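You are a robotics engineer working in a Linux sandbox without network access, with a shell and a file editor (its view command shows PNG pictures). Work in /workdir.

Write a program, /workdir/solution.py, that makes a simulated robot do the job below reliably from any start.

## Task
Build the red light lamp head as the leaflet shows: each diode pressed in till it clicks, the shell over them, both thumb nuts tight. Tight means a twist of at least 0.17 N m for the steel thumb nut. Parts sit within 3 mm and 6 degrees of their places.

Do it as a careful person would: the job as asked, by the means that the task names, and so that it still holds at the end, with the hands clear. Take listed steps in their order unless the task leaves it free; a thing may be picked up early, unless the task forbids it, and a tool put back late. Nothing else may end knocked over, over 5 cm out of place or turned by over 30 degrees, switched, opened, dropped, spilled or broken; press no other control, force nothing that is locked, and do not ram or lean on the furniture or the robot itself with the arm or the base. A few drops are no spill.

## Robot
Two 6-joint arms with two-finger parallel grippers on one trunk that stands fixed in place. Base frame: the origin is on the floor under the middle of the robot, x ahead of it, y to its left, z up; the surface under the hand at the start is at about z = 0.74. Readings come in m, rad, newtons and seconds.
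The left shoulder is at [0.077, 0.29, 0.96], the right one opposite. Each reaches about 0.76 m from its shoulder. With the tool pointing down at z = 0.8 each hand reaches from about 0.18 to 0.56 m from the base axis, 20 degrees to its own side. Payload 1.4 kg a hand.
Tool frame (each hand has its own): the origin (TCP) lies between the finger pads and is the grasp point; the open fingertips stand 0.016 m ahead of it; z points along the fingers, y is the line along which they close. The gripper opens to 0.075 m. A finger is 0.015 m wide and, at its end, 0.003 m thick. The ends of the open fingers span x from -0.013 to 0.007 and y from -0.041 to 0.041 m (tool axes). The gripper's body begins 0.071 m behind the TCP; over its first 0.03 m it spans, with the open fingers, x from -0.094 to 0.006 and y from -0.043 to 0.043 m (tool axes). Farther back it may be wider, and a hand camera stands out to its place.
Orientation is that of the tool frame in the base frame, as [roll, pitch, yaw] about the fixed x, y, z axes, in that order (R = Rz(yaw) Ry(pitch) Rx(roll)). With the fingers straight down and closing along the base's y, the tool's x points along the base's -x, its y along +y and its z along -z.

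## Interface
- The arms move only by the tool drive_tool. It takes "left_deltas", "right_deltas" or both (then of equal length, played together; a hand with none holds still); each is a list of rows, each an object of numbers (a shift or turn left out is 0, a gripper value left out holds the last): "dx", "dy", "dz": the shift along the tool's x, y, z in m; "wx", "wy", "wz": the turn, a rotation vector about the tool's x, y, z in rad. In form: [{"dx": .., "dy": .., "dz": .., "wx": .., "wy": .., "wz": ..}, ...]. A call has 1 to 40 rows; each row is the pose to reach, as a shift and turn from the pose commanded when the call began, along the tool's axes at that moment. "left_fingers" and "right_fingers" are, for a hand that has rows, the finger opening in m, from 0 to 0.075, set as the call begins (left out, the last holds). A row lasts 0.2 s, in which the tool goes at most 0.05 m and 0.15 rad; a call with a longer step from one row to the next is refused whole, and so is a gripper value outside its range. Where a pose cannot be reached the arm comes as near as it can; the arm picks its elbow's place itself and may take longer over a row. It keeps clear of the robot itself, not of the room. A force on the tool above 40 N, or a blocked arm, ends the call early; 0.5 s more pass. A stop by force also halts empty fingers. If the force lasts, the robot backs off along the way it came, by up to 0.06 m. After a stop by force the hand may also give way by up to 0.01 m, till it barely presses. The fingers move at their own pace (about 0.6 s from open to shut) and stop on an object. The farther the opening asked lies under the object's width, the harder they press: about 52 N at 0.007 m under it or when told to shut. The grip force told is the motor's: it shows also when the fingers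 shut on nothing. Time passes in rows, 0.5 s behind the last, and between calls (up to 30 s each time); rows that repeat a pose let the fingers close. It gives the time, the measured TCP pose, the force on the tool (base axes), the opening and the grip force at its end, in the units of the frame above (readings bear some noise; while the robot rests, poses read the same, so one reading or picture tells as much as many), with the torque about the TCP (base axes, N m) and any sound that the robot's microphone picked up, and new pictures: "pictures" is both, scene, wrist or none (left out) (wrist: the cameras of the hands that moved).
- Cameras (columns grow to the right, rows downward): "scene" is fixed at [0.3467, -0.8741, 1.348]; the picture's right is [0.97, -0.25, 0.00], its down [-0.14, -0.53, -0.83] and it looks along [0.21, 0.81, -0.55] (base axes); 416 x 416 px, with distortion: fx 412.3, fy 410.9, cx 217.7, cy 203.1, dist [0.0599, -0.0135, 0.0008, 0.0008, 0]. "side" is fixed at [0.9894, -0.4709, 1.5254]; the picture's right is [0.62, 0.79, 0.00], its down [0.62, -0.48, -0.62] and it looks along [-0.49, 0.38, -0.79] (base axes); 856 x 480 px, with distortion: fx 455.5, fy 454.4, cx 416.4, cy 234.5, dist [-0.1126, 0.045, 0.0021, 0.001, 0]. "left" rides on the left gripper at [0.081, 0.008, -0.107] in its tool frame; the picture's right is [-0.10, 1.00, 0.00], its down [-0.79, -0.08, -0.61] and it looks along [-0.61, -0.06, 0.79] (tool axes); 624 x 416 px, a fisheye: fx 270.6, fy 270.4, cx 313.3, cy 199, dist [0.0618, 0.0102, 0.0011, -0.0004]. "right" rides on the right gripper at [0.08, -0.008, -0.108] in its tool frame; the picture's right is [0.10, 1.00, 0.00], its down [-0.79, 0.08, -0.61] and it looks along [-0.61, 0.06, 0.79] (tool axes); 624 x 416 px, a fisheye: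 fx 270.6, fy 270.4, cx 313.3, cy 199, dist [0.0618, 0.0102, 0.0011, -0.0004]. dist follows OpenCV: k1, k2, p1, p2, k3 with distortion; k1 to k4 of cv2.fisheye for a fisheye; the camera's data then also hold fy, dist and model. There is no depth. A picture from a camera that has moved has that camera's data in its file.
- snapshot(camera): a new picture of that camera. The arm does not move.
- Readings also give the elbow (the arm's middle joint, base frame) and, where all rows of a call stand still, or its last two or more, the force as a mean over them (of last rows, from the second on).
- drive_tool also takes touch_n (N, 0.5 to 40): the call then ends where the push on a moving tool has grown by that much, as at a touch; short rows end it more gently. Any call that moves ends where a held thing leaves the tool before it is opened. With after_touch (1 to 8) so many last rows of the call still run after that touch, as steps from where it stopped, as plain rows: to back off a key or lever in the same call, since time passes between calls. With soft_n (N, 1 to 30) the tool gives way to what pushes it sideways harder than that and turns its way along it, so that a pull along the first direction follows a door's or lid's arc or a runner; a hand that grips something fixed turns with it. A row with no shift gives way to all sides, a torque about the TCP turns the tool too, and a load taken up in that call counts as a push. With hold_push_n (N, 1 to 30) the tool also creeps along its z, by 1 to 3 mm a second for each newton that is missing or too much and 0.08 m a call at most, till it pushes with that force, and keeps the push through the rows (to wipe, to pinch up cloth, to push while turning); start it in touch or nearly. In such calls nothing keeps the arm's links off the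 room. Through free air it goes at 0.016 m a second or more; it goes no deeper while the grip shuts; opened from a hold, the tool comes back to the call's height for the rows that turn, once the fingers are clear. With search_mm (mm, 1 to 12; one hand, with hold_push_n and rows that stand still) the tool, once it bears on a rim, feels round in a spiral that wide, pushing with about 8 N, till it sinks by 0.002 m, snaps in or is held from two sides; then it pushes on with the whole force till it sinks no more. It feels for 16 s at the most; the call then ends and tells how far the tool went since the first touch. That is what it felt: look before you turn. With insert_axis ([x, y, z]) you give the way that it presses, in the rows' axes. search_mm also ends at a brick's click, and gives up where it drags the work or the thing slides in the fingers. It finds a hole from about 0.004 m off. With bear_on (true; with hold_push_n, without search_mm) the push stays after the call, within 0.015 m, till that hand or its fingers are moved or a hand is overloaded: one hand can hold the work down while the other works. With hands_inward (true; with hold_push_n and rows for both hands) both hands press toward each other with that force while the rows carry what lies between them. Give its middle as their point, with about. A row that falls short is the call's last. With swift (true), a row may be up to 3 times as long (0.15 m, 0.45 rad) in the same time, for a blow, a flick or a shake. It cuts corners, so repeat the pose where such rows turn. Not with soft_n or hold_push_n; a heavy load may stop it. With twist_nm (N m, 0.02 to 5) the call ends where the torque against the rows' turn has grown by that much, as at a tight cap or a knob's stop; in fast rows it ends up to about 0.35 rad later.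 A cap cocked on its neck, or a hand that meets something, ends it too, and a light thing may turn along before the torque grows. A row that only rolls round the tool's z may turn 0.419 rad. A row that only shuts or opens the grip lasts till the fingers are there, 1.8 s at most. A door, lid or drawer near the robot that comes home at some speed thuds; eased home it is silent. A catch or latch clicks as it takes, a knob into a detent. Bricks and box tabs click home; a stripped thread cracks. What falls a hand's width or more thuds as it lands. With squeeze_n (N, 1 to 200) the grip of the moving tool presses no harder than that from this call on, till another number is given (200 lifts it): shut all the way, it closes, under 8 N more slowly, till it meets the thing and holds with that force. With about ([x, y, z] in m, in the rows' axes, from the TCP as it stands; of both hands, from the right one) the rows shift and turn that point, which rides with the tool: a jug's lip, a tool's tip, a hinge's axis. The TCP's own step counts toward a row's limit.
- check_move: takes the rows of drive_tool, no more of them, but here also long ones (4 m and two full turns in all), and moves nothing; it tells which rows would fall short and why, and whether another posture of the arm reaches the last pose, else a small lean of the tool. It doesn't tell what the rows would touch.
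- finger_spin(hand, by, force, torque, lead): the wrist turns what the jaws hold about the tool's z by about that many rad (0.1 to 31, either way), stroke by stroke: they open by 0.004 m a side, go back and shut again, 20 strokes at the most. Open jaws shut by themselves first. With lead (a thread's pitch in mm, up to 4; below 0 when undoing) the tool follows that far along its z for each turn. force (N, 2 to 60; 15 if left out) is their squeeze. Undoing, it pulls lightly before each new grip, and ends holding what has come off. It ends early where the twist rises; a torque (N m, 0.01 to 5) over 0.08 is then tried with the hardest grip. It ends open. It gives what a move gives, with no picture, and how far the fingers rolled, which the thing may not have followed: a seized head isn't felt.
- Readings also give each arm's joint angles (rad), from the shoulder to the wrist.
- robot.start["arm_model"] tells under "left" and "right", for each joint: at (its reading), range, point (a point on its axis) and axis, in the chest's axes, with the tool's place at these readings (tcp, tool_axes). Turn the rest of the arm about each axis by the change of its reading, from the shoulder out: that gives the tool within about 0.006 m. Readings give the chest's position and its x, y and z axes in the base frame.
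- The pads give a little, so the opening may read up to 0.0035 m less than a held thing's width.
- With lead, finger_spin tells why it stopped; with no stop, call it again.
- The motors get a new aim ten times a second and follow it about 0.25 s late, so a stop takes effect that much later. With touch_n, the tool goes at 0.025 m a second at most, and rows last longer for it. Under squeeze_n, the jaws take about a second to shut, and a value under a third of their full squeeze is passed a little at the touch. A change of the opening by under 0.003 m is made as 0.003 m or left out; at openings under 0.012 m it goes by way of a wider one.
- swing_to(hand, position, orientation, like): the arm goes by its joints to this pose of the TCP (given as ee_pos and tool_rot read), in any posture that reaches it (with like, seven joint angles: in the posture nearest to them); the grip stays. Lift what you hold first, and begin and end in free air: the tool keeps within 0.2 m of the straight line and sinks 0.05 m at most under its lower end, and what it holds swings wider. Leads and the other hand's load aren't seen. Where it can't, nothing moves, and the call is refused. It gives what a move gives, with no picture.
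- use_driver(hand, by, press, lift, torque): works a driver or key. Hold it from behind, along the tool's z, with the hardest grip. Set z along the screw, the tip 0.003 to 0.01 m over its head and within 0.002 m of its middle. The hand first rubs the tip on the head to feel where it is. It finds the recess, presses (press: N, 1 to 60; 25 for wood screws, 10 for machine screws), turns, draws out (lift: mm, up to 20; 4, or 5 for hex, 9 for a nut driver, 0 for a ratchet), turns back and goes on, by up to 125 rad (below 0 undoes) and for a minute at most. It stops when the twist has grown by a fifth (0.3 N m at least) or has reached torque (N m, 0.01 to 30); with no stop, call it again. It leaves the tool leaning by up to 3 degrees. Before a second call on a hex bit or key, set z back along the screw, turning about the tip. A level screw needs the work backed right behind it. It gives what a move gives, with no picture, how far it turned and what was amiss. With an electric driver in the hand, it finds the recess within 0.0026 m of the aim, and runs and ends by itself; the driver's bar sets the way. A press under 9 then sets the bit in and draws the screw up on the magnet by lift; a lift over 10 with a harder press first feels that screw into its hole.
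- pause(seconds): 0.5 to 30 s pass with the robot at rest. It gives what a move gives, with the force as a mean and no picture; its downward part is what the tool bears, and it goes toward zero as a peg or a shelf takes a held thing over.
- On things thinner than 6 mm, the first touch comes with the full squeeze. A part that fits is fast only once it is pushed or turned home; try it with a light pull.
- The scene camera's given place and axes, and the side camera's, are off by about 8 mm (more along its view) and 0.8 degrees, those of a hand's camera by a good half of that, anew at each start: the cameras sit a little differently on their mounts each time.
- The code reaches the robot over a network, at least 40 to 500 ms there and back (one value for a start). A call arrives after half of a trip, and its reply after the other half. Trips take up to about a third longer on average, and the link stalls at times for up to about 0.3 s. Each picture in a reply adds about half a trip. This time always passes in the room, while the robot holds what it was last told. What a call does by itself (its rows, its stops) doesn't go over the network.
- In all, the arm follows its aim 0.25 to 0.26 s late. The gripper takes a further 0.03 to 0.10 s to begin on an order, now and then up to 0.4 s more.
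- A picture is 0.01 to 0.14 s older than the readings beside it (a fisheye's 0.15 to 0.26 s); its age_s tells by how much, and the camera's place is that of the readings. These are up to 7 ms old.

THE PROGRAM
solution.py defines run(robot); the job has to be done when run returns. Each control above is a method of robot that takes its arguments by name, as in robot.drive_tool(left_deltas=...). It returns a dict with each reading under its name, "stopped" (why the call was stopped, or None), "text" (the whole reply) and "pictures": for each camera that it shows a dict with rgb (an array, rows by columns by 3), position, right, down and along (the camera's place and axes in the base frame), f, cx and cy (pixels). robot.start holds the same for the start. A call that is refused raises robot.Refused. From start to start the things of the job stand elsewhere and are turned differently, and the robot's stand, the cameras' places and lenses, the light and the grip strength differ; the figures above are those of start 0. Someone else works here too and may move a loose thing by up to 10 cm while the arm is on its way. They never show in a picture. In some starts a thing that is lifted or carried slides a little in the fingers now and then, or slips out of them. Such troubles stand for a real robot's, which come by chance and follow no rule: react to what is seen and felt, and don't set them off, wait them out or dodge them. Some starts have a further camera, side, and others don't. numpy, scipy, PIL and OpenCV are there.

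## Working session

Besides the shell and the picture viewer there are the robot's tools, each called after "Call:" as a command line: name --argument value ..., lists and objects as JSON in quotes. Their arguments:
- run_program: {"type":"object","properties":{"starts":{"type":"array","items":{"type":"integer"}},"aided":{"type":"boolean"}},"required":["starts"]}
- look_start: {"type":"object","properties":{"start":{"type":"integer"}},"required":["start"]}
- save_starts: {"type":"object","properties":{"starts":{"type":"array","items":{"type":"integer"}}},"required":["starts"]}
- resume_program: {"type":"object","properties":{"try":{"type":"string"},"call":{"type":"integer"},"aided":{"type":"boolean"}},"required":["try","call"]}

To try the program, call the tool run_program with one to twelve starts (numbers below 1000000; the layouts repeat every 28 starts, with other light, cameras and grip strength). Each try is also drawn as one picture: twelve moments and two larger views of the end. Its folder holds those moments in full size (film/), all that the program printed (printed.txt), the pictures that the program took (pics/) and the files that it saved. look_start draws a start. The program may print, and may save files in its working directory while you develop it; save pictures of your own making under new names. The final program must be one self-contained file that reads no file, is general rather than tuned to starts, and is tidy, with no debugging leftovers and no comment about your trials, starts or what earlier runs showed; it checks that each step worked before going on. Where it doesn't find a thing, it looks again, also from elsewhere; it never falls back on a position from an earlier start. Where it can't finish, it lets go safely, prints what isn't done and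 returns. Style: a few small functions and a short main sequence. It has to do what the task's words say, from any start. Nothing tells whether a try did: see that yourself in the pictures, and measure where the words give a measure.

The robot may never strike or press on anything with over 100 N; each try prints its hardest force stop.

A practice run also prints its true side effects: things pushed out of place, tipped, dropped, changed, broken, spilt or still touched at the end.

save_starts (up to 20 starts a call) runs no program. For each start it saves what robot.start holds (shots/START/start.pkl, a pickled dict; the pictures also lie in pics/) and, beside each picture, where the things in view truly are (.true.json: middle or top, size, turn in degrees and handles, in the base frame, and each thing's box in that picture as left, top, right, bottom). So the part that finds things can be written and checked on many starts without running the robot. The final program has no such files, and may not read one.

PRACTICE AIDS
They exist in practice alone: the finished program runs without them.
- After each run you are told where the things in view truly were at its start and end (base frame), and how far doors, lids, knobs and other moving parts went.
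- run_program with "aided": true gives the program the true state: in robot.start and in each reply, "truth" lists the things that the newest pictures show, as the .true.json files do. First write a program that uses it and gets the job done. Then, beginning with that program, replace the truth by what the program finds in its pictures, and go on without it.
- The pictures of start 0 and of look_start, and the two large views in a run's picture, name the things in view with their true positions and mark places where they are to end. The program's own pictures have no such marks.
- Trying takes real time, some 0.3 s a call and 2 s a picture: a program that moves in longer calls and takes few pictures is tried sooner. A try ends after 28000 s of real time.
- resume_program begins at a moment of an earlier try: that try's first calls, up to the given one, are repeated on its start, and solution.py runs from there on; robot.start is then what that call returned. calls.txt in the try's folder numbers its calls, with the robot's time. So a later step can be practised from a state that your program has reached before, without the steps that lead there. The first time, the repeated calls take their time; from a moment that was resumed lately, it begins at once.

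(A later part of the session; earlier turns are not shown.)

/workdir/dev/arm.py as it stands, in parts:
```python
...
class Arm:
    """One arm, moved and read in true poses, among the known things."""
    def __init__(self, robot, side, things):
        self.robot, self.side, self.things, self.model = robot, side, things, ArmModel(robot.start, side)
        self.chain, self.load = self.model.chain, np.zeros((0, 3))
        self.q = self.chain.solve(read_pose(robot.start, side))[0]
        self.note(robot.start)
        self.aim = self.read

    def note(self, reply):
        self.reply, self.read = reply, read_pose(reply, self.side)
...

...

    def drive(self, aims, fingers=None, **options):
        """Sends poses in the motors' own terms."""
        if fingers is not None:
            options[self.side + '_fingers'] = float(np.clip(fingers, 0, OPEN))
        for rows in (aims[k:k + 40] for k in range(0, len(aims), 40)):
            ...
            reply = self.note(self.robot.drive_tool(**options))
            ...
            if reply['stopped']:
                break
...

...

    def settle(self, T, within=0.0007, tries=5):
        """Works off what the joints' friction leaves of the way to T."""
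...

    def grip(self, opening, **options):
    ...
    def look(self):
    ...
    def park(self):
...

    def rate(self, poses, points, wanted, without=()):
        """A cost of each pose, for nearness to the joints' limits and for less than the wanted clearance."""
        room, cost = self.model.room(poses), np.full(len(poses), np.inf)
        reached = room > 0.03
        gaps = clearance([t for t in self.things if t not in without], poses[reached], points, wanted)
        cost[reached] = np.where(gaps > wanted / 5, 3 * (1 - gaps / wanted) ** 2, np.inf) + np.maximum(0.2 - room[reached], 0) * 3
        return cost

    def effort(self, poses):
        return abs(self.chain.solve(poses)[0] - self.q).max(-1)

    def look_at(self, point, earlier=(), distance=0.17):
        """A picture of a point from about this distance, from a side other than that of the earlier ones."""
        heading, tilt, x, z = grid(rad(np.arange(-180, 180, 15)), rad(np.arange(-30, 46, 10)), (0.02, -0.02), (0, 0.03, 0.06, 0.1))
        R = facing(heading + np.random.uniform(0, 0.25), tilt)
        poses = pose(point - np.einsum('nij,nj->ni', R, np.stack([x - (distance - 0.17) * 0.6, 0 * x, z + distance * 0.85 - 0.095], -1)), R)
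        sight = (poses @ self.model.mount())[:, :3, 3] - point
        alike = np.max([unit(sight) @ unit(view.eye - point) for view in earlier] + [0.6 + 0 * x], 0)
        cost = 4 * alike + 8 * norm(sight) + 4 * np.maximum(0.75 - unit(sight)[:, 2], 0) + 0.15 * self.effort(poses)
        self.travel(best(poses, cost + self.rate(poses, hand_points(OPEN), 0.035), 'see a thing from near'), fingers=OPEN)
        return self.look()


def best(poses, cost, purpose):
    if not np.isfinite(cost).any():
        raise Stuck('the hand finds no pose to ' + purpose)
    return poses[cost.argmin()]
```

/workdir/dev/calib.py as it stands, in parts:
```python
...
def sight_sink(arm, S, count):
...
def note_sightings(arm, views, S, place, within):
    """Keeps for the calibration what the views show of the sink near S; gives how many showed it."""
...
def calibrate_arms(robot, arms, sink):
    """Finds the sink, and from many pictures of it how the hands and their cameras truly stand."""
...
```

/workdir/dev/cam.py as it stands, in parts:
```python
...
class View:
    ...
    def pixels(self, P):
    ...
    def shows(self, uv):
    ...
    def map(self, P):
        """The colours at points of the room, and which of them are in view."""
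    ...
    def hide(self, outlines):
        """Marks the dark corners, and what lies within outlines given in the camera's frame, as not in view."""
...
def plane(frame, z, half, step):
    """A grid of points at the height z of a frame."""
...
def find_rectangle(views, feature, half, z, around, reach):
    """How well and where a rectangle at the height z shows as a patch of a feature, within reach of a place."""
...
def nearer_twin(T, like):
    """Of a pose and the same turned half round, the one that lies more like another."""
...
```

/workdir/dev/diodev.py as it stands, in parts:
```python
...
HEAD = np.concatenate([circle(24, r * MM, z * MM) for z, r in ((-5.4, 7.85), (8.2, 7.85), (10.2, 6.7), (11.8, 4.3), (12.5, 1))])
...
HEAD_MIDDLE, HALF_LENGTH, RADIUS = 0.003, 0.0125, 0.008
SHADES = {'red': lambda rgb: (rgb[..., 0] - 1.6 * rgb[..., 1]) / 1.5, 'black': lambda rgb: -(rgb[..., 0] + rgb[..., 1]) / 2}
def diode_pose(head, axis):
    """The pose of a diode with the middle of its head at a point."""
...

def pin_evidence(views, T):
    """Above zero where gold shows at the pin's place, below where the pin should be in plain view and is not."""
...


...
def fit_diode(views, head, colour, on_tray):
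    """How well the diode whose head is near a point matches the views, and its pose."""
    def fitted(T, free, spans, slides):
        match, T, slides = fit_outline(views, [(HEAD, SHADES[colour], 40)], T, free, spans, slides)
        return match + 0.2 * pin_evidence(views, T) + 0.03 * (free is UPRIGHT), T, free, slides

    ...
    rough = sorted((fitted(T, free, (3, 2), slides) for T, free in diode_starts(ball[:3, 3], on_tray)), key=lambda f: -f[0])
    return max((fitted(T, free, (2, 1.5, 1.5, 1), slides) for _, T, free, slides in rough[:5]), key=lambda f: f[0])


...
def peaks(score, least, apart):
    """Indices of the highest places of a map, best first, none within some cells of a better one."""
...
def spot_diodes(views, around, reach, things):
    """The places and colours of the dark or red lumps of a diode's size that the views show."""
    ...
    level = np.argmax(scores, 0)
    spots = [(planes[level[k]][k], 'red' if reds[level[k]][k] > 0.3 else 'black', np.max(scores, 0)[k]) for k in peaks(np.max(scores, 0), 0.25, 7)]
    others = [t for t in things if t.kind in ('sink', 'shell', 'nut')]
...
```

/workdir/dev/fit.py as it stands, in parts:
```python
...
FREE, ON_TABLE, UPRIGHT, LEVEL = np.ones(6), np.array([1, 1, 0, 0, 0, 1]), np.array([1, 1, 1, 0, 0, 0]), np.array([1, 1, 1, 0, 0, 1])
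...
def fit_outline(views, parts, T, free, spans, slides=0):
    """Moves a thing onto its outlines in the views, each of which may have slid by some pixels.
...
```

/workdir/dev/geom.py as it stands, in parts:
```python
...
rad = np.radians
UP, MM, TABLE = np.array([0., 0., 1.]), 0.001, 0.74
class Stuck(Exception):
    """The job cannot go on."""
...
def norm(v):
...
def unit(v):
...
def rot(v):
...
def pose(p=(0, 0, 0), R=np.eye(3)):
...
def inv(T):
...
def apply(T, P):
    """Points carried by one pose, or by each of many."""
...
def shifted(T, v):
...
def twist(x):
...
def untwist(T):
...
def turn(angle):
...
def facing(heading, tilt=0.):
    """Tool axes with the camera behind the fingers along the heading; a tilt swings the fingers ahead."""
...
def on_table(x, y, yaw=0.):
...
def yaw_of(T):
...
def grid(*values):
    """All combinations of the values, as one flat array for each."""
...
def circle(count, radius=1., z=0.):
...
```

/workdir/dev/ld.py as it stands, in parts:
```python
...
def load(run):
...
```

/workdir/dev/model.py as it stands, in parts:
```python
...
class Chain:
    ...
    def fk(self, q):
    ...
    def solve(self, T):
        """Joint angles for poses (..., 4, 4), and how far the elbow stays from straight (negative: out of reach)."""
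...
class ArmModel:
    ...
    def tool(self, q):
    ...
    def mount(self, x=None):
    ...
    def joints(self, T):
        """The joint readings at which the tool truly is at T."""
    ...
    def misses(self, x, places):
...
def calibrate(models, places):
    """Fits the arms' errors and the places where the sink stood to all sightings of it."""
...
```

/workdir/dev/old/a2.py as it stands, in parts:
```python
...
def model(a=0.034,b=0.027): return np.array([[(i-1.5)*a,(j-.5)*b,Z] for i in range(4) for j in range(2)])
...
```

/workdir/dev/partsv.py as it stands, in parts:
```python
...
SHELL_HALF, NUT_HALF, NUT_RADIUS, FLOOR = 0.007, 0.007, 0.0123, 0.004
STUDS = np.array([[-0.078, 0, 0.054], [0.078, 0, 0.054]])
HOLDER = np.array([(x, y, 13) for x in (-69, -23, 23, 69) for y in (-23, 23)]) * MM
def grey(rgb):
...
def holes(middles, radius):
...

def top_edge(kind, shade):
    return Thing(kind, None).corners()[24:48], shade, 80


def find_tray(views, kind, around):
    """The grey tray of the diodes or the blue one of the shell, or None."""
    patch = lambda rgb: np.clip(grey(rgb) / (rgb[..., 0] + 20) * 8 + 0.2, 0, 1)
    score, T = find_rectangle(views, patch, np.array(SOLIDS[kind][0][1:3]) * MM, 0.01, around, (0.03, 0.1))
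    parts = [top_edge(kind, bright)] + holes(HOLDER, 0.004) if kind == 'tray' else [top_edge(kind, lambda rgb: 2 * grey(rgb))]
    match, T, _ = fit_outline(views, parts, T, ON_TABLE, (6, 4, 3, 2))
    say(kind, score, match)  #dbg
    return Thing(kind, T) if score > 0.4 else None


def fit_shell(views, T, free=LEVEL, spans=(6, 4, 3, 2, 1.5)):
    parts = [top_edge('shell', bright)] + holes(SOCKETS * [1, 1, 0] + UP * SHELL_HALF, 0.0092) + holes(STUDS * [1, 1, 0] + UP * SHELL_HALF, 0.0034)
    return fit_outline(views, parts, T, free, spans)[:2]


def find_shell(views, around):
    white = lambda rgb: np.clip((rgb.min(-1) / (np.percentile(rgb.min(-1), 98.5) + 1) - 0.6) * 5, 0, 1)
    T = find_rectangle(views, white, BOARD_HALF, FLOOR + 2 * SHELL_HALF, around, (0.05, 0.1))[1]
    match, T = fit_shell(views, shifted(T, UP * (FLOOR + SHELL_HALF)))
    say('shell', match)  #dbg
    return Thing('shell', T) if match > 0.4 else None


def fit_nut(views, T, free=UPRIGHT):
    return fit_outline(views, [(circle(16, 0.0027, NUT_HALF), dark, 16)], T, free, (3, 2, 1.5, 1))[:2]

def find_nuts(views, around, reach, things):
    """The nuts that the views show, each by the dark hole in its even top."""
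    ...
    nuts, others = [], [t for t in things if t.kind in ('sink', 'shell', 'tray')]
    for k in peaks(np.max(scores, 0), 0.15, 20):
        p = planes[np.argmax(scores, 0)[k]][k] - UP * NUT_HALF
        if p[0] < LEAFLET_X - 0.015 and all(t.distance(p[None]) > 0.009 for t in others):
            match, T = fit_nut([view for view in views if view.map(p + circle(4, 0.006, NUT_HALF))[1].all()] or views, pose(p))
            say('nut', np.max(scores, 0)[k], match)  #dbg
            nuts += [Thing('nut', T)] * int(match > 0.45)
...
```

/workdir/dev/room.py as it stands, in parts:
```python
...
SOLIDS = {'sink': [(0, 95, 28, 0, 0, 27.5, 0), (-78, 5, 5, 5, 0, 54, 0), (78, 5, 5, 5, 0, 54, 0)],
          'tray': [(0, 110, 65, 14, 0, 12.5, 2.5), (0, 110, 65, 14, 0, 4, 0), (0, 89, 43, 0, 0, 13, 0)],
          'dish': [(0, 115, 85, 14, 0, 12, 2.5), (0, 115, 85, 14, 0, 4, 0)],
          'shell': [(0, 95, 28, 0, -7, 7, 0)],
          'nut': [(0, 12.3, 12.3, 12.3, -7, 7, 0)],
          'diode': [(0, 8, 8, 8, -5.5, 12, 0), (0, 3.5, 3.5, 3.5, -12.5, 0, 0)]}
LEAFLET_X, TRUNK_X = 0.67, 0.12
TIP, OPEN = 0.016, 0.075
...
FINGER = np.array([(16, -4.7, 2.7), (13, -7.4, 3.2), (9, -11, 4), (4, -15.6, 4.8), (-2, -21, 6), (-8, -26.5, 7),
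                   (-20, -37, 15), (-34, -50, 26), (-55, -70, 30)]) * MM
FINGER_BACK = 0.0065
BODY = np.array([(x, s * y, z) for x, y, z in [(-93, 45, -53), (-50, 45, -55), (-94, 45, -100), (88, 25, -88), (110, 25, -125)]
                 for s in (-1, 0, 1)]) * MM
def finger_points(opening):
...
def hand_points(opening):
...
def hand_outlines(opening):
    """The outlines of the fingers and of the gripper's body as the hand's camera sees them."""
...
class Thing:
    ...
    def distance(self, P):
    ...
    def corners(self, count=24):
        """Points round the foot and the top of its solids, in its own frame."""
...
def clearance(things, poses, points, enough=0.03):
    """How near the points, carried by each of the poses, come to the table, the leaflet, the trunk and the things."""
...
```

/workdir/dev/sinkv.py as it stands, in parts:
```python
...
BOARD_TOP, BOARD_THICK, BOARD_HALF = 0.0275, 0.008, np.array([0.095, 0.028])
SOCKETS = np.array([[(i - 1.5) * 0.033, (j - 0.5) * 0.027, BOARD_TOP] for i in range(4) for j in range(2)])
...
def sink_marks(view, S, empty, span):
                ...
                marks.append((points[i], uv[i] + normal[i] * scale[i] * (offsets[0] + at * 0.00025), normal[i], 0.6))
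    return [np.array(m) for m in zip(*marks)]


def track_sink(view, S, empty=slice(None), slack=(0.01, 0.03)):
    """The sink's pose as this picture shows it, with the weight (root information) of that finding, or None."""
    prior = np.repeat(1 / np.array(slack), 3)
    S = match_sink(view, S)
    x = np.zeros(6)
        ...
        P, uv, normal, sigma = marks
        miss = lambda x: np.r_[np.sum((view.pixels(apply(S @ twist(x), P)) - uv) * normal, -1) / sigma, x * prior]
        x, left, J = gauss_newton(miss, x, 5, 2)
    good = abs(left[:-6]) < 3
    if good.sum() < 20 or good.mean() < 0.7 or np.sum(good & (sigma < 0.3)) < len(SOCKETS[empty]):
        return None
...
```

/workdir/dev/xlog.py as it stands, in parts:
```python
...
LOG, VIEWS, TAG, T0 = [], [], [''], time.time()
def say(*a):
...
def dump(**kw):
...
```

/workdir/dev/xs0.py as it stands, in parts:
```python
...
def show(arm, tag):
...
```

View /workdir/v/m.png

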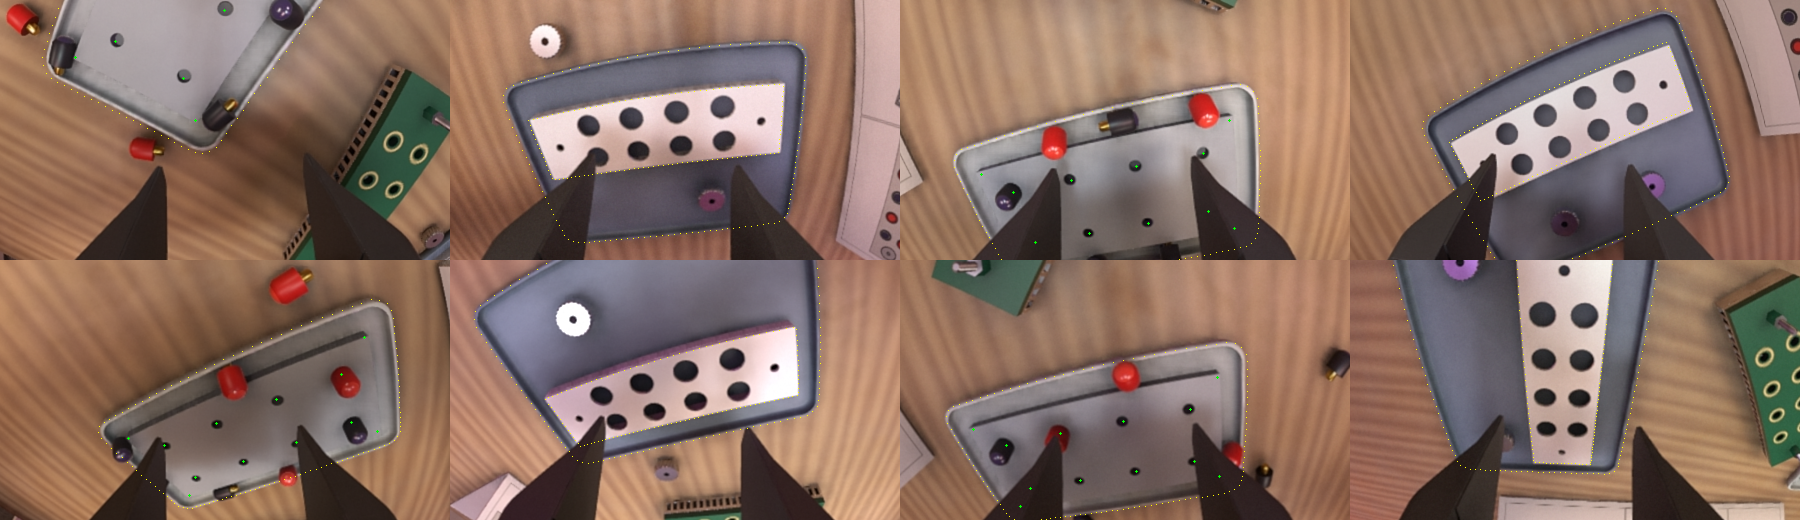

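```bash
cd /workdir/dev; python3 - <<'EOF'
s = open('arm.py').read()
a, b = s.index("    def drive("), s.index("    def settle(")
s = s[:a] + '''    def drive(self, aims, fingers=None, pace=0.04, **options):
        """Sends poses in the motors' own terms, with further rows between those that lie far apart."""
        if fingers is not None:
            options[self.side + '_fingers'] = float(np.clip(fingers, 0, OPEN))
        way = []
        for start, goal in zip([self.aim] + aims, aims):
            step = untwist(inv(start) @ goal)
            n = int(max(norm(step[:3]) / pace, norm(step[3:]) / 0.135)) + 1
            way += [start @ twist(step * k / n) for k in range(1, n + 1)]
        for rows in (way[k:k + 40] for k in range(0, len(way), 40)):
            options[self.side + '_deltas'] = [dict(zip(('dx', 'dy', 'dz', 'wx', 'wy', 'wz'), untwist(inv(self.aim) @ T).tolist())) for T in rows]
            reply, self.aim = self.note(self.robot.drive_tool(**options)), rows[-1]
            if reply['stopped'] or 'hold_push_n' in options:
                self.aim, self.adrift = self.read, True
                break
        return reply

    def move(self, T, pace=0.015, **options):
        """Goes straight to a pose."""
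        return self.drive([self.chain.fk(self.model.joints(T))] * 2, pace=pace, **options)

    def rise(self, height, **options):
        return self.drive([shifted(self.aim, UP * height)] * 2, pace=0.008, **options)

    def travel(self, T, **options):
        """Goes by the joints to a pose in free air, in an arch that is high enough to pass the things."""
        if self.adrift:
            self.aim, self.adrift = self.read, False
        q0, q1, points = self.chain.solve(self.aim)[0], self.model.joints(T), np.r_[hand_points(self.opening), self.load]
        s = np.linspace(0, 1, 25)[:, None]
        for lift in (0, 0.05, 0.1, 0.16, 0.24, 0.34, 0.45):
            way = lambda s: q0 + (q1 - q0) * s - np.eye(6)[1] * lift * abs(np.sin(np.pi * s)) ** 0.7
            poses = np.array([self.model.tool(q) for q in way(s)])
            gaps = clearance(self.things, poses, points)
            if (gaps > np.minimum(0.024, np.minimum(gaps[0] + 0.08 * s, gaps[-1] + 0.08 * (1 - s)))[:, 0] - 0.002).all():
                break
        steps = np.array([untwist(inv(a) @ b) for a, b in zip(poses, poses[1:])])
        rows = np.r_[0, np.cumsum(np.maximum(norm(steps[:, :3]) / 0.03, norm(steps[:, 3:]) / 0.12) + 0.01)]
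        at = np.interp(np.linspace(0, rows[-1], int(rows[-1]) + 2), rows, s[:, 0])[1:-1, None]
        reply = self.drive([self.chain.fk(q) for q in [*way(at), q1, q1]], **options)
        if norm(self.T[:3, 3] - T[:3, 3]) > 0.006: say('   travel missed', (self.T[:3, 3] - T[:3, 3]) * 1e3, T[:3, 3] * 1e3, np.degrees(q1), lift)  #dbg
        return reply

''' + s[b:]
s = s.replace("        self.aim = self.read\n\n    def note", "        self.aim, self.adrift = self.read, False\n\n    def note")
s = s[:s.index("    def rate(")] + '''    def rate(self, poses, points, wanted, without=()):
        """A cost of each pose, for nearness to the joints' limits and for less than the wanted clearance."""
        room, cost = self.model.room(poses), np.full(len(poses), np.inf)
        reached = room > 0.03
        gaps = clearance([t for t in self.things if t not in without], poses[reached], points, wanted)
        cost[reached] = np.where(gaps > wanted / 8, 4 * (1 - gaps / wanted) ** 2, np.inf) + np.maximum(0.25 - room[reached], 0) * 4
        return cost

    def choose(self, poses, cost, further):
        """The index of the pose that costs least, or None; further rates some of them, given by their indices."""
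        cost = cost + 0.12 * abs(self.chain.solve(poses)[0] - self.q).max(-1) + np.random.uniform(0, 0.1, len(poses))
        order = np.argsort(np.where(self.model.room(poses) > 0.03, cost, np.inf))
        best = np.inf, -1
        for some in (order[k:k + 300] for k in range(0, len(order), 300)):
            if cost[some[0]] >= best[0]:
                break
            best = min(best, *zip(cost[some] + further(some), some))
        self.cost = best[0]  #dbg
        return best[1] if np.isfinite(best[0]) else None

    def look_at(self, points, earlier=(), near=0.15):
        """A picture that adds as much as may be to what the earlier ones show of the points, from about so near."""
        points, count = np.reshape(points, (-1, 3)), 2500
        heading, tilt, x, z = np.random.uniform([-np.pi, -0.5, -0.5, 0.85], [np.pi, 0.75, -0.1, 1.6], (count, 4)).T
        R, eye = facing(heading, tilt), self.model.mount()[:3, 3]
        sight = eye + unit(np.stack([x - 0.15, 0 * x, 1 + 0 * x], -1)) * (z * near)[:, None]
        poses = pose(points[np.random.randint(len(points), size=count)] - np.einsum('nij,nj->ni', R, sight), R)
        cameras, lens = poses @ self.model.mount(), self.model.lens
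        lens.hide(apply(inv(self.model.mount()), P) for P in hand_outlines(OPEN + 0.002) + hand_outlines(OPEN - 0.025))
        away = cameras[:, None, :3, 3] - points
        gain = lens.shows(lens.lens(apply(inv(cameras), points))) * worth(away, near)
        for view in earlier:
            alike = np.clip(np.sum(unit(away) * unit(view.eye - points), -1), 0.5, 1)
            gain *= 1 - view.shows(view.pixels(points)) * np.sqrt(worth(view.eye - points, near)) * 0.95 * alike
        k = self.choose(poses, 4 - 4 * gain.sum(1) / (gain.sum(1).max() + 1e-9), lambda k: self.rate(poses[k], hand_points(OPEN), 0.03))
        if k is None:
            raise Stuck('the hand finds no place to look from')
        self.travel(poses[k], fingers=OPEN)
        return self.look()

    def survey(self, points, count, near):
        views = []
        for _ in range(count):
            views.append(self.look_at(points, views, near))
        return views


def worth(away, near):
    """How good a look at a point is from a camera that lies so far away from it."""
    return np.minimum(near / norm(away), 1) ** 1.5 * np.clip((unit(away)[..., 2] - 0.4) * 4, 0, 1)
'''
open('arm.py', 'w').write(s)

s = open('fit.py').read()
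s += '''

def align(view, parts, T):
    """How well a thing shows in a view near its pose, and that pose shifted to just where the view shows it."""
    match, _, slides = fit_outline([view], parts, T, np.zeros(6), (4, 3, 2, 1.5))
    steps = np.diag([1, 1, 0.6]) * MM
    return match, shifted(T, np.linalg.lstsq((view.pixels(T[:3, 3] + steps) - view.pixels(T[:3, 3])).T, slides[0], rcond=None)[0] @ steps)
'''
open('fit.py', 'w').write(s)

s = open('sinkv.py').read()
s = s.replace("def track_sink(view, S, empty=slice(None), slack=(0.01, 0.03)):", "def track_sink(view, S, empty=slice(None), slack=(0.01, 0.01, 0.01, 0.03, 0.03, 0.03), rings=4):")
s = s.replace("    prior = np.repeat(1 / np.array(slack), 3)\n", "").replace("x * prior]", "x / slack]").replace("< len(SOCKETS[empty]):", "< 2 * rings:")
s = s.replace("    return [np.array(m) for m in zip(*marks)]", "    return [np.array(m) for m in zip(*(mark for mark in marks if view.shows(mark[1][None])[0]))]")
open('sinkv.py', 'w').write(s)

s = open('diodev.py').read()
s = s.replace('''def pin_evidence''', '''def head_parts(colour):
    return [(HEAD, SHADES[colour], 40)]


def pin_evidence''').replace("fit_outline(views, [(HEAD, SHADES[colour], 40)], T", "fit_outline(views, head_parts(colour), T")
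s = s.replace('''    return max((fitted(T, free, (2, 1.5, 1.5, 1), slides) for _, T, free, slides in rough[:5]), key=lambda f: f[0])
''', '''    match, T = max((fitted(T, free, (2, 1.5, 1.5, 1), slides) for _, T, free, slides in rough[:5]), key=lambda f: f[0])[:2]
    return match, diode_pose(apply(T, UP * HEAD_MIDDLE), UP if T[2, 2] > np.cos(rad(12)) else T[:3, 2])
''')
a = s.index("    spots = [(planes")
s = s[:a] + '''    spots = [(planes[level[k]][k], 'red' if reds[level[k]][k] > 0.3 else 'black') for k in peaks(np.max(scores, 0), 0.33, 7)]
    others = [t for t in things if t.kind in ('sink', 'shell', 'nut')]
    return [(p, colour) for p, colour in spots if 0.18 < p[0] < LEAFLET_X and all(t.distance(p[None]) > 0.005 for t in others)]


def find_diodes(views, around, reach, things):
    found, trays = [], [t for t in things if t.kind in ('tray', 'dish')]
    for p, colour in spot_diodes(views, around, reach, things):
        showing = [view for view in views if view.map(p + circle(4, 0.008))[1].all() and norm(view.eye - p) < 0.4]
        if showing:
            found.append((*fit_diode(showing, p, colour, any(t.distance(p[None]) < 0.02 for t in trays)), colour, len(showing)))
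    diodes = []
    for match, T, colour, count in sorted(found, key=lambda f: -f[0] - 0.1 * min(f[3], 3)):
        head = apply(T, UP * HEAD_MIDDLE)
        if match > 0.55 and TABLE < head[2] < TABLE + 0.032 and all(norm(apply(d.T, UP * HEAD_MIDDLE) - head) > 0.012 for d in diodes):
            diodes.append(Thing('diode', T, colour))
            diodes[-1].match = match  #dbg
    return diodes
'''
open('diodev.py', 'w').write(s)

s = open('partsv.py').read()
a, b = s.index("def top_edge"), s.index("def fit_shell")
s = s[:a] + '''def top_edge(kind, shade):
    return Thing(kind, None).corners()[24:48], shade, 80


PARTS = {'tray': [top_edge('tray', bright)] + holes(HOLDER, 0.004),
         'dish': [top_edge('dish', lambda rgb: 2 * grey(rgb))],
         'shell': [top_edge('shell', bright)] + holes(SOCKETS * [1, 1, 0] + UP * SHELL_HALF, 0.0092) + holes(STUDS * [1, 1, 0] + UP * SHELL_HALF, 0.0034),
         'nut': [(circle(16, 0.0027, NUT_HALF), dark, 16)]}


def find_tray(views, kind, around):
    """The grey tray of the diodes or the blue one of the shell, in a list that is empty if it does not show."""
    patch = lambda rgb: np.clip(grey(rgb) / (rgb[..., 0] + 20) * 8 + 0.2, 0, 1)
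    score, T = find_rectangle(views, patch, np.array(SOLIDS[kind][0][1:3]) * MM, 0.01, around, (0.03, 0.1))
    match, T, _ = fit_outline(views, PARTS[kind], T, ON_TABLE, (6, 4, 3, 2))
    say(kind, '%.2f %.2f' % (score, match), T[:2, 3] * 1e3)  #dbg
    return [Thing(kind, T)] * int(score > 0.4 and match > 0.25)


def find_shell(views, around):
    white = lambda rgb: np.clip((rgb.min(-1) / (np.percentile(rgb.min(-1), 98.5) + 1) - 0.6) * 5, 0, 1)
    T = find_rectangle(views, white, BOARD_HALF, FLOOR + 2 * SHELL_HALF, around, (0.05, 0.1))[1]
    match, T, _ = fit_outline(views, PARTS['shell'], shifted(T, UP * (FLOOR + SHELL_HALF)), LEVEL, (6, 4, 3, 2, 1.5))
    say('shell %.2f' % match, T[:3, 3] * 1e3)  #dbg
    return [Thing('shell', T)] * int(match > 0.45)


''' + s[s.index("def find_nuts"):]
s = s.replace("peaks(np.max(scores, 0), 0.15, 20)", "peaks(np.max(scores, 0), 0.25, 20)")
s = s.replace("match, T = fit_nut([view for view in views if view.map(p + circle(4, 0.006, NUT_HALF))[1].all()] or views, pose(p))", "showing = [view for view in views if view.map(p + circle(4, 0.006, NUT_HALF))[1].all()] or views\n            match, T, _ = fit_outline(showing, PARTS['nut'], pose(p), UPRIGHT, (3, 2, 1.5, 1))")
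s = s.replace("say('nut', np.max(scores, 0)[k], match)", "say('nut %.2f %.2f' % (np.max(scores, 0)[k], match), T[:3, 3] * 1e3)")
open('partsv.py', 'w').write(s)
EOF
cat > handle.py <<'EOF'
from calib import *
from partsv import *

# ---------------------------------------------------------------- taking and setting down

def of_kind(things, kind):
    return [t for t in things if t.kind == kind]


def renew(things, kinds, found, gone=lambda thing: True):
    """Puts what was found in the place of what was known of these kinds."""
    things[:] = [t for t in things if not (t.kind in kinds and gone(t))] + found


def area(x0, x1, y0, y1):
    return np.stack(grid(np.arange(x0, x1, 0.04), np.arange(y0, y1, 0.04), [TABLE + 0.01]), -1)


def holds(arm, width):
    """Whether the fingers still close on something of about this width; if not, the hand counts as empty."""
    held = abs(arm.opening + 0.0012 - width) < 0.003
    arm.load = arm.load if held else arm.load[:0]
    return held


def lower(arm, T, touch):
    """Goes slowly to a pose, unless it touches before; gives the height that is left."""
    if not arm.move(T, pace=0.004, touch_n=touch)['stopped']:
        arm.settle(T, tries=3)
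    return arm.T[2, 3] - T[2, 3]


def take(arm, thing, grasp, opening, width, squeeze, sighted):
    """Takes a thing so that it has the pose grasp in the hand; sighted gives its pose anew from a last picture.

    Gives the thing's pose in the lifted hand, or None.
    """
    arm.travel(shifted(thing.T @ inv(grasp), UP * 0.028), fingers=opening)
    seen = sighted(arm.look())
    if seen is None:
        say('   not there')  #dbg
        return None
    goal = seen @ inv(grasp)
    arm.move(shifted(goal, UP * 0.018))
    arm.settle(shifted(goal, UP * 0.018), 0.001, 3)
    left = lower(arm, goal, 5)
    say('   take: seen shift', (seen - thing.T)[:3, 3] * 1e3, 'miss', untwist(inv(goal) @ arm.T) * [1e3, 1e3, 1e3, 57, 57, 57], 'F', arm.force)  #dbg
    if left < 0.003:
        grasp = pose((inv(arm.T) @ seen)[:3, 3] * [1, 0, 1], grasp[:3, :3])
        arm.grip(0, squeeze_n=squeeze)
        if holds(arm, width):
            arm.things.remove(thing)
            arm.rise(0.03)
            arm.load = apply(grasp, thing.corners(8))
            if holds(arm, width):
                return grasp
            arm.things.append(thing)
        say('   opening', arm.opening)  #dbg
        arm.grip(opening)
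    arm.rise(0.03)


def set_down(arm, thing, grasp, goal, opening, width):
    """Lowers the held thing till it rests, with the hand at about the goal, and lets go."""
    arm.travel(shifted(goal, UP * 0.02))
    if not holds(arm, width):
        return False
    arm.move(shifted(goal, UP * 0.006), pace=0.008)
    arm.move(shifted(goal, UP * -0.008), pace=0.0015, touch_n=2)
    say('   down: miss', untwist(inv(goal) @ arm.T) * [1e3, 1e3, 1e3, 57, 57, 57], 'dz %.1f' % ((arm.T - goal)[2, 3] * 1e3), 'F', arm.force)  #dbg
    thing.T = arm.T @ grasp
    arm.grip(opening)
    arm.load = arm.load[:0]
    arm.things.append(thing)
    arm.rise(0.035)
    return True


# ---------------------------------------------------------------- step 2: look round, and draw the sink near to both hands

def survey_diodes(arm, count=5):
    views = arm.survey(area(0.26, 0.66, -0.16, 0.34), count, 0.25)
    renew(arm.things, ('tray',), find_tray(views, 'tray', (0.51, 0.1)) or of_kind(arm.things, 'tray'))
    renew(arm.things, ('diode',), find_diodes(views, (0.43, 0.1), (0.25, 0.34), arm.things))
    say('survey', [(d.colour[0], *(d.at * 1e3).round().astype(int).tolist(), round(float(d.match), 2)) for d in of_kind(arm.things, 'diode')])  #dbg


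def survey_parts(arm, with_shell):
    views = arm.survey(area(0.3, 0.66, -0.52, -0.05), 4, 0.25)
    renew(arm.things, ('dish',), find_tray(views, 'dish', (0.51, -0.35)) or of_kind(arm.things, 'dish'))
    if with_shell:
        renew(arm.things, ('shell',), find_shell(views, (0.48, -0.3)))
    renew(arm.things, ('nut',), find_nuts(views, (0.43, -0.28), (0.25, 0.3), arm.things))


def resight_sink(view, sink):
    """Brings the sink's place up to date, and gives its pose just as this view shows it, or None."""
    empty = [k for k in range(8) if k not in sink.filled]
    found = track_sink(view, sink.T, empty, (0.01, 0.01, 0.002, 0.004, 0.004, 0.05), 0)
    if found:
        sink.T = on_table(*found[0][:2, 3], yaw_of(found[0]))
        return pose(found[0][:3, 3], sink.T[:3, :3])


def refind_sink(arm, sink):
    """Looks for the sink where it was and round about."""
    for _ in range(3):
        view = arm.look_at(apply(sink.T, SOCKETS), near=0.2)
        if resight_sink(view, sink) is not None:
            return
        score, S = find_rectangle([view], green, BOARD_HALF, BOARD_TOP, sink.at[:2], (0.1, 0.1))
        sink.T = nearer_twin(S, sink.T) if score > 0.35 else sink.T
    raise Stuck('the heat sink was lost from sight')


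def long_grasps(height, depths):
    """Poses in the hand of the sink or the shell, held across its width at this height, and the tilt of each."""
    side, tilt, depth, along = grid((0, np.pi), rad(np.arange(-10, 41, 5)), depths, (-0.008, 0, 0.008))
    R = facing(side, tilt)
    return inv(pose(np.stack([along, 0 * along, height - depth], -1) - R @ [0, 0, TIP], R)), tilt, along


def bench_places(left, right, sink):
    """Places for the sink, with a cost for how well both hands work there."""
    x, y, yaw = grid(np.arange(0.25, 0.39, 0.02), np.arange(-0.17, 0.02, 0.02), rad(np.arange(-180, 180, 10)))
    places, cost = on_table(x, y, yaw), 8 * np.hypot(x - 0.31, y + 0.06) + np.sin(yaw - rad(40)) ** 2
    for arm, points in ((left, SOCKETS[[0, 1, 6, 7]]), (right, STUDS)):
        for p in apply(places, points + UP * 0.02).swapaxes(0, 1):
            cost += 5 * np.maximum(0.45 - arm.model.room(pose(p, facing(np.arctan2(*(p - arm.chain.base).T[1::-1])))), 0)
    rim = plane(pose(), 0.008, (0.096, 0.032), 0.008).reshape(-1, 3) + UP * 0.03
    things = [Thing(t.kind, shifted(t.T, UP * 0.03)) for t in right.things if t is not sink]
    gaps = clearance(things, places, rim)
    return places, cost + np.where(gaps > 0.008, 3 * (1 - gaps / 0.03) ** 2, np.inf)


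def draw_sink_near(left, right, sink):
    width = 2 * BOARD_HALF[1]
    for _ in range(5):
        refind_sink(right, sink)
        places, cost = bench_places(left, right, sink)
        good = np.argsort(cost)[:150]
        grasps, tilt, along = long_grasps(BOARD_TOP, (0.013, 0.018))
        poses = sink.T @ inv(grasps)
        onward = lambda k: [min(cost[good] - cost.min() + right.rate(places[good] @ inv(g), hand_points(OPEN)[::5], 0.004, [sink])) for g in grasps[k]]
        k = right.choose(poses, abs(tilt) + 40 * abs(along), lambda k: right.rate(poses[k], hand_points(OPEN), 0.005) + onward(k))
        grasp = None if k is None else take(right, sink, grasps[k], OPEN, width, 35, lambda view: resight_sink(view, sink))
        if grasp is not None:
            poses = places @ inv(grasp)
            k = right.choose(poses, cost, lambda k: right.rate(poses[k], hand_points(OPEN), 0.004))
            if set_down(right, sink, grasp, right.T if k is None else poses[k], OPEN, width):
                sink.T = on_table(*sink.at[:2], yaw_of(sink.T))
                say('bench', sink.at * 1e3, np.degrees(yaw_of(sink.T)), right.cost)  #dbg
                return refind_sink(right, sink)
            sink.T = on_table(*right.T[:2, 3], yaw_of(right.T @ grasp))
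            right.things.append(sink)
    raise Stuck('the heat sink could not be drawn near')


def refine_calibration(arms, sink, first):
    """Adds pictures of the sink at its new place to the calibration."""
    for arm, other in (arms, arms[::-1]):
        other.park()
        note_sightings(arm, sight_sink(arm, sink.T, 4), sink.T, 1, 0.008)
    sink.T = calibrate([arm.model for arm in arms], [first, sink.T])[1]
    say('recal', [(len(a.model.sightings), round(float(a.model.misses(a.model.x, [first, sink.T]).std()), 2)) for a in arms])  #dbg
EOF
cat > diodes.py <<'EOF'
from handle import *

# ---------------------------------------------------------------- step 3: the diodes

# The leaflet's pattern: the sockets of each colour, in the order in which they are filled.
PATTERN = {'red': (0, 3, 4, 7), 'black': (1, 2, 5, 6)}
STANDING = rad([-41, 53])


def diode_grasps():
    """Poses of a diode in the hand, with the hand's tilt at which it is upright, the width held, and a cost."""
    tilt, x, z = grid(rad(np.r_[-120:-55:10, -48:-35:2, -30:41:10, 44:55:3, 60:121:10]), np.arange(-6, 7, 3) * MM, np.arange(9, 18.1, 1.5) * MM)
    across = pose(np.stack([x, 0 * x, z], -1), facing(0 * tilt, tilt).swapaxes(1, 2)) @ pose(-UP * HEAD_MIDDLE)
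    line = apply(across, np.outer(np.linspace(-5, 8, 14) * MM, UP))
    inside = np.min([TIP - line[..., 2], FINGER_BACK - line[..., 0], (line[..., 0] - FINGER[0, 1] + 0.91 * (TIP - line[..., 2])) * 0.74], 0)
    contact = np.clip(inside / MM / 4 + 0.55, 0, 1).sum(1)
    cost = 8 / (contact + 0.5) + np.where((tilt > STANDING[0]) & (tilt < STANDING[1]), 1.5 * (tilt != 0) + 0.5 * abs(tilt), 6 + 0.5 * abs(np.cos(tilt)))
    lengthwise = np.array([pose([x * MM, 0, z * MM], rot([s * np.pi / 2, 0, 0])) for x in (-2, 0, 2) for z in (11, 13) for s in (-1, 1)])
    ones, some = np.ones(len(lengthwise)), contact > 1
    return np.r_[across[some], lengthwise], np.r_[tilt[some], ones * np.pi], np.r_[2 * RADIUS + 0 * tilt[some], ones * 2 * HALF_LENGTH], np.r_[cost[some], ones * 9]


def plan_grasp(arm, diode):
    """The best way to take a diode: its pose in the hand, the hand's tilt at which it is upright, the width, the opening."""
    grasps, tilt, width, cost = diode_grasps()
    k, spin, slack = grid(np.arange(len(grasps)), rad(np.arange(0, 360, 15)), (0.008, 0.014))
    spun = grasps[k] @ pose(R=turn(spin))
    poses = diode.T @ inv(spun)
    cost = cost[k] + 0.6 * (slack < 0.01) + 0.5 * abs(poses[:, 2, 1]) + np.random.uniform(0, max(diode.tries, 0), len(grasps))[k]
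    cost[(poses[:, 2, 2] > -0.55) | (apply(poses, BODY)[..., 2].min(1) < TABLE + 0.001)] = np.inf

    def further(some):
        extra = np.zeros(len(some))
        for held, wide in set(zip(width[k[some]], slack[some])):
            these = (width[k[some]] == held) & (slack[some] == wide)
            points = np.r_[hand_points(held + wide), finger_points(held)[:80]]
            extra[these] = arm.rate(poses[some[these]], points, 0.003, [diode])
        return extra + np.where(clearance([t for t in arm.things if t is not diode], shifted(poses[some], UP * 0.012), points, 0.003) > 0.001, 0, np.inf)

    best = arm.choose(poses, cost, further)
    if best is not None:
        say('   plan lean %.0f' % np.degrees(tilt[k[best]]), 'at', grasps[k[best]][:3, 3] * 1e3, 'w', width[k[best]], slack[best], 'tilt %.0f roll %.0f' % (np.degrees(np.arcsin(-poses[best][2, 0])), np.degrees(np.arcsin(poses[best][2, 1]))), 'cost %.1f of %.1f' % (cost[best], arm.cost))  #dbg
        return spun[best], tilt[k[best]], width[k[best]], width[k[best]] + slack[best]


def inspect(arm, diode):
    """Looks closely at a diode and its neighbours; gives it as it is found now, or None."""
    p, trays = diode.at, [t for t in of_kind(arm.things, 'tray') if t.distance(diode.at[None]) < 0.03]
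    views = arm.survey(p + circle(5, 0.012), 3 if trays else 2, 0.15)
    for tray in trays:
        match, T, _ = fit_outline(views, PARTS['tray'], tray.T, ON_TABLE, (5, 3, 2))
        tray.T = T if match > 0.3 else tray.T
    near = lambda d: norm((d.at - p)[:2]) < 0.045
    found = [d for d in find_diodes(views, p[:2], (0.07, 0.07), arm.things) if near(d)]
    renew(arm.things, ('diode',), found, lambda d: near(d) or any(norm(d.at - f.at) < 0.012 for f in found))
    again = min((d for d in found if d.colour == diode.colour), key=lambda d: norm(d.at - p), default=None)
    if again:
        again.tries = diode.tries
        check(views[-1], again)  #dbg
    return again


def next_diode(arm, sink, colour):
    """The loose diode of a colour that is to be taken next, freshly seen, or None."""
    loose = lambda: [d for d in of_kind(arm.things, 'diode') if d.colour == colour]
    if not loose() or min(d.tries for d in loose()) > 1:
        survey_diodes(arm)
    return inspect(arm, min(loose(), key=lambda d: 0.15 * d.tries + norm(d.at - sink.at))) if loose() else None


def stage(arm, sink, diode, grasp, tilt, width):
    """Stands the held diode on the free table, or else lays it there so that it can be taken at a slant."""
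    x, y, heading, option = grid(np.arange(0.24, 0.47, 0.02), np.arange(0.02, 0.39, 0.02), rad(np.arange(-180, 180, 15)), range(4))
    spots, room = on_table(x, y, heading), np.concatenate([circle(12, 0.04, 0.012), circle(6, 0.02, 0.012)])
    unspun = grasp @ pose(R=turn(-yaw_of(inv(grasp)[:3, [1, 0]]) + np.pi / 2))
    cost = 3 * norm(spots[:, :3, 3] - sink.at)
    if STANDING[0] < tilt < STANDING[1]:
        lean = np.array([0, -0.02, -0.04, -0.06])[option] * np.sign(tilt)
        places, then = spots @ pose(UP * HALF_LENGTH, rot(np.outer(lean, [0, -1, 0]))), spots @ pose(UP * 0.027, facing(-heading - 0.5))
        cost += 20 * abs(lean)
    else:
        places = spots @ pose(UP * RADIUS, rot([0, -np.pi / 2, 0]) @ turn(option * np.pi / 2))
        then = spots @ pose([-0.012, 0, 0.018], facing(0, rad(49)))
    poses = places @ inv(unspun)
    cost[poses[:, 2, 2] > -0.55] = np.inf
    points = hand_points(width + 0.014)
    further = lambda k: arm.rate(poses[k], points, 0.005) + arm.rate(shifted(then[k], UP * 0.004), points, 0.005) \
        + np.where(clearance(arm.things, spots[k], room) < 0.011, 10, 0) + 6 * np.maximum(0.45 - arm.model.room(then[k]), 0)
    k = arm.choose(poses, cost, further)
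    if k is None:
        raise Stuck('no free place was found for a diode')
    say('   stage at', spots[k][:2, 3] * 1e3, 'heading %.0f option %d cost %.1f' % (np.degrees(heading[k]), option[k], arm.cost))  #dbg
    diode.tries = -2
    set_down(arm, diode, grasp, poses[k], width + 0.014, width)


def push(arm, force, **options):
    return arm.drive([arm.aim] * 5, hold_push_n=force, **options)['text']


def press_in(arm, sink, socket, diode, grasp):
    """Brings the upright diode in the hand over its socket and presses it in; tells whether it clicked."""
    seat = SOCKETS[socket] + UP * 0.0055
    heading = yaw_of(sink.T) + np.arange(4) * np.pi / 2
    poses = pose(apply(sink.T, seat) - facing(heading) @ grasp[:3, 3], facing(heading))
    R = poses[arm.choose(poses, 0.5 * (np.arange(4) % 2 == 0), lambda k: np.maximum(0.6 - arm.model.room(poses[k]), 0) * 4), :3, :3]
    above = lambda S, height: pose(apply(S, seat) + UP * height - R @ grasp[:3, 3], R)
    arm.travel(above(sink.T, 0.038))
    arm.move(above(sink.T, 0.022))
    S = resight_sink(arm.look(), sink)
    if S is None or not holds(arm, 2 * RADIUS):
        say('   no sink' if S is None else '   lost')  #dbg
        return False
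    arm.move(above(S, 0.012), pace=0.005)
    arm.settle(above(S, 0.012), 0.0005)
    check_hover(arm, sink, socket, above(S, 0.012))  #dbg
    heard = push(arm, 28, search_mm=4)
    say('   pressed', (arm.T - above(S, 0))[:3, 3] * 1e3, 'F', arm.force)  #dbg
    push(arm, 1.5)
    say('   eased', (arm.T - above(S, 0))[:3, 3] * 1e3, 'F', arm.force)  #dbg
    if 'snap' not in heard:
        arm.rise(0.03)
        return False
    arm.grip(0.026)
    arm.load = arm.load[:0]
    sink.filled[socket] = diode.colour
    arm.rise(0.04)
    return True


def fill_socket(arm, sink, socket, colour):
    for _ in range(14):
        TAG[0] = 'd%d' % socket  #dbg
        diode = next_diode(arm, sink, colour)
        plan = diode and plan_grasp(arm, diode)
        if diode:
            diode.tries = max(diode.tries, 0) + 1
        if not plan:
            say('   no diode' if not diode else '   no plan')  #dbg
            continue
        grasp, tilt, width, opening = plan
        ready = tilt == 0 and diode.T[2, 2] > 0.999

        def sighted(view):
            match, T = align(view, head_parts(colour), diode.T)
            return T if match > 0.35 else None

        grasp = take(arm, diode, grasp, opening, width, 200, sighted)
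        if grasp is not None and ready and press_in(arm, sink, socket, diode, grasp):
            return
        if grasp is not None and holds(arm, width):
            stage(arm, sink, diode, grasp, tilt, width)
    raise Stuck('a %s diode is not in its socket' % colour)
EOF
cat >> xlog.py <<'EOF'


def nearest_truth(view, name, p):
    ts = [t for t in (view.truth or []) if t['name'].endswith(name)]
    return min(ts, key=lambda t: norm(np.array(t['centre']) - p)) if ts else None


def check(view, d):
    t = nearest_truth(view, 'diode', d.at)
    say('%s t=%.0f v%d %s' % (TAG[0], view.clock, view.n, d.colour), d.at * 1e3, 'tilt %.0f az %.0f m %.2f tries %d' % (np.degrees(np.arccos(d.T[2, 2])), np.degrees(np.arctan2(d.T[1, 2], d.T[0, 2])), d.match, d.tries), t and ('true', ((d.at - t['centre']) * 1e3).round(1).tolist(), t['tilt']) or '')


def check_hover(arm, sink, socket, goal):
    out = ['   hover miss', untwist(inv(goal) @ arm.T) * [1e3, 1e3, 1e3, 57, 57, 57]]
    if VIEWS[-1].truth:
        v = arm.look(); t, s = nearest_truth(v, 'diode', arm.T[:3, 3]), nearest_truth(v, 'sink', sink.at)
        if t and s: out += ['true offset', (t['centre'] - apply(nearer_twin(on_table(*s['centre'][:2], rad(s['yaw'])), sink.T), SOCKETS[socket] + UP * 0.0055)) * 1e3, t['tilt']]
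    say(*out)
EOF
cat > main.py <<'EOF'
from diodes import *

# ---------------------------------------------------------------- the job

def run(robot):
    np.random.seed(0)
    sink = Thing('sink', on_table(0.48, -0.1))
    sink.filled, things = {}, [sink]
    left, right = Arm(robot, 'left', things), Arm(robot, 'right', things)
    try:
        TAG[0] = 'cal'  #dbg
        calibrate_arms(robot, (right, left), sink)
        first = sink.T
        TAG[0] = 'survey'  #dbg
        survey_diodes(left)
        left.park()
        survey_parts(right, True)
        TAG[0] = 'sink'  #dbg
        draw_sink_near(left, right, sink)
        refine_calibration((right, left), sink, first)
        for colour, sockets in PATTERN.items():
            for socket in sockets:
                fill_socket(left, sink, socket, colour)
                say('DONE', socket, 'real %.0f' % (time.time() - T0))  #dbg
    except Stuck as reason:
        print('Not done:', reason)
    finally:  #dbg
        dump(S=sink.T, models=(left.model.x, right.model.x))  #dbg
EOF
echo 'cd /workdir/dev; ./mk.sh geom.py cam.py sinkv.py room.py fit.py diodev.py partsv.py model.py arm.py calib.py handle.py diodes.py $EXTRA $([ -z "$FINAL" ] && echo xlog.py) ${1:-main.py}' > b.sh; chmod +x b.sh; ./b.sh
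cat > a7.py <<'EOF'
# offline check of the planning code
from ld import *
import diodes; from diodes import *
diodes.say = print
class Rb: start = pickle.load(open('../shots/0/start.pkl', 'rb'))
import arm as A; A.trace = lambda *a: None
things = [Thing('tray', on_table(0.545, 0.05))]; sink = Thing('sink', on_table(0.31, -0.06, rad(40))); things.append(sink)
L = Arm(Rb, 'left', things)
def fake(arm, thing, grasp, goal, *a): print('   set', (goal @ grasp)[:3, 2:].T * [[100], [1000]], 'tool z', goal[:3, 2] * 100)
diodes.set_down = fake
for head, axis in [((.614, .027, .762), UP), ((.476, .073, .762), UP), ((.36, .2, .7555), UP), ((.46, .15, .748), (1, 0, 0)), ((.46, .15, .748), (-1, 0, 0)), ((.571, .135, .748), (0, 1, 0)), ((.526, -.004, .752), (1, 0, 0)), ((.539, -.005, .759), (0, -.57, .82))]:
    d = Thing('diode', diode_pose(np.array(head), unit(np.array(axis, float))), 'red'); things.append(d); t0 = time.time()
    print(head, axis); p = plan_grasp(L, d); things.remove(d); t1 = time.time()
    if p: stage(L, sink, d, *p[:3])
    print('   %.1f %.1f s' % (t1 - t0, time.time() - t1))
EOF
python3 a7.py
```

```text
built 1359
(0.614, 0.027, 0.762) [0. 0. 1.]
   plan lean 40 at [ 4.9  0.  14.3] w 0.016 0.014 tilt 40 roll 0 cost 2.5 of 2.7
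   stage at [300.  40.] heading 60 option 0 cost 0.4
   set [[ -0.   -0.  100. ]
 [300.   40.  752.5]] tool z [ 55.7  32.1 -76.6]
   0.2 0.0 s
(0.476, 0.073, 0.762) [0. 0. 1.]
   plan lean 0 at [ 3.   0.  13.5] w 0.016 0.014 tilt -0 roll 0 cost 0.7 of 0.8
   stage at [280.  20.] heading -135 option 3 cost 0.3
   set [[  0.    0.  100. ]
 [280.   20.  752.5]] tool z [   0.    0. -100.]
   0.1 0.0 s
(0.36, 0.2, 0.7555) [0. 0. 1.]
   plan lean 0 at [ 3.  0. 12.] w 0.016 0.014 tilt -0 roll 0 cost 0.6 of 0.7
   stage at [280.  20.] heading -120 option 2 cost 0.3
   set [[  0.    0.  100. ]
 [280.   20.  752.5]] tool z [   0.    0. -100.]
   0.1 0.0 s
(0.46, 0.15, 0.748) (1, 0, 0)
   plan lean 90 at [ 0.  0. 12.] w 0.016 0.014 tilt -0 roll -1 cost 6.6 of 6.7
   stage at [280.  40.] heading -120 option 0 cost 0.6
   set [[ 50.   86.6   0. ]
 [280.   40.  748. ]] tool z [  -0.    0. -100.]
   0.1 0.1 s
(0.46, 0.15, 0.748) (-1, 0, 0)
   plan lean -40 at [ 4.1  0.  11.3] w 0.016 0.014 tilt 50 roll -1 cost 2.7 of 2.9Traceback (most recent call last):
  File "/workdir/dev/a7.py", line 14, in <module>
    if p: stage(L, sink, d, *p[:3])
          ~~~~~^^^^^^^^^^^^^^^^^^^^
  File "/workdir/dev/diodes.py", line 91, in stage
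    raise Stuck('no free place was found for a diode')
geom.Stuck: no free place was found for a diode
```

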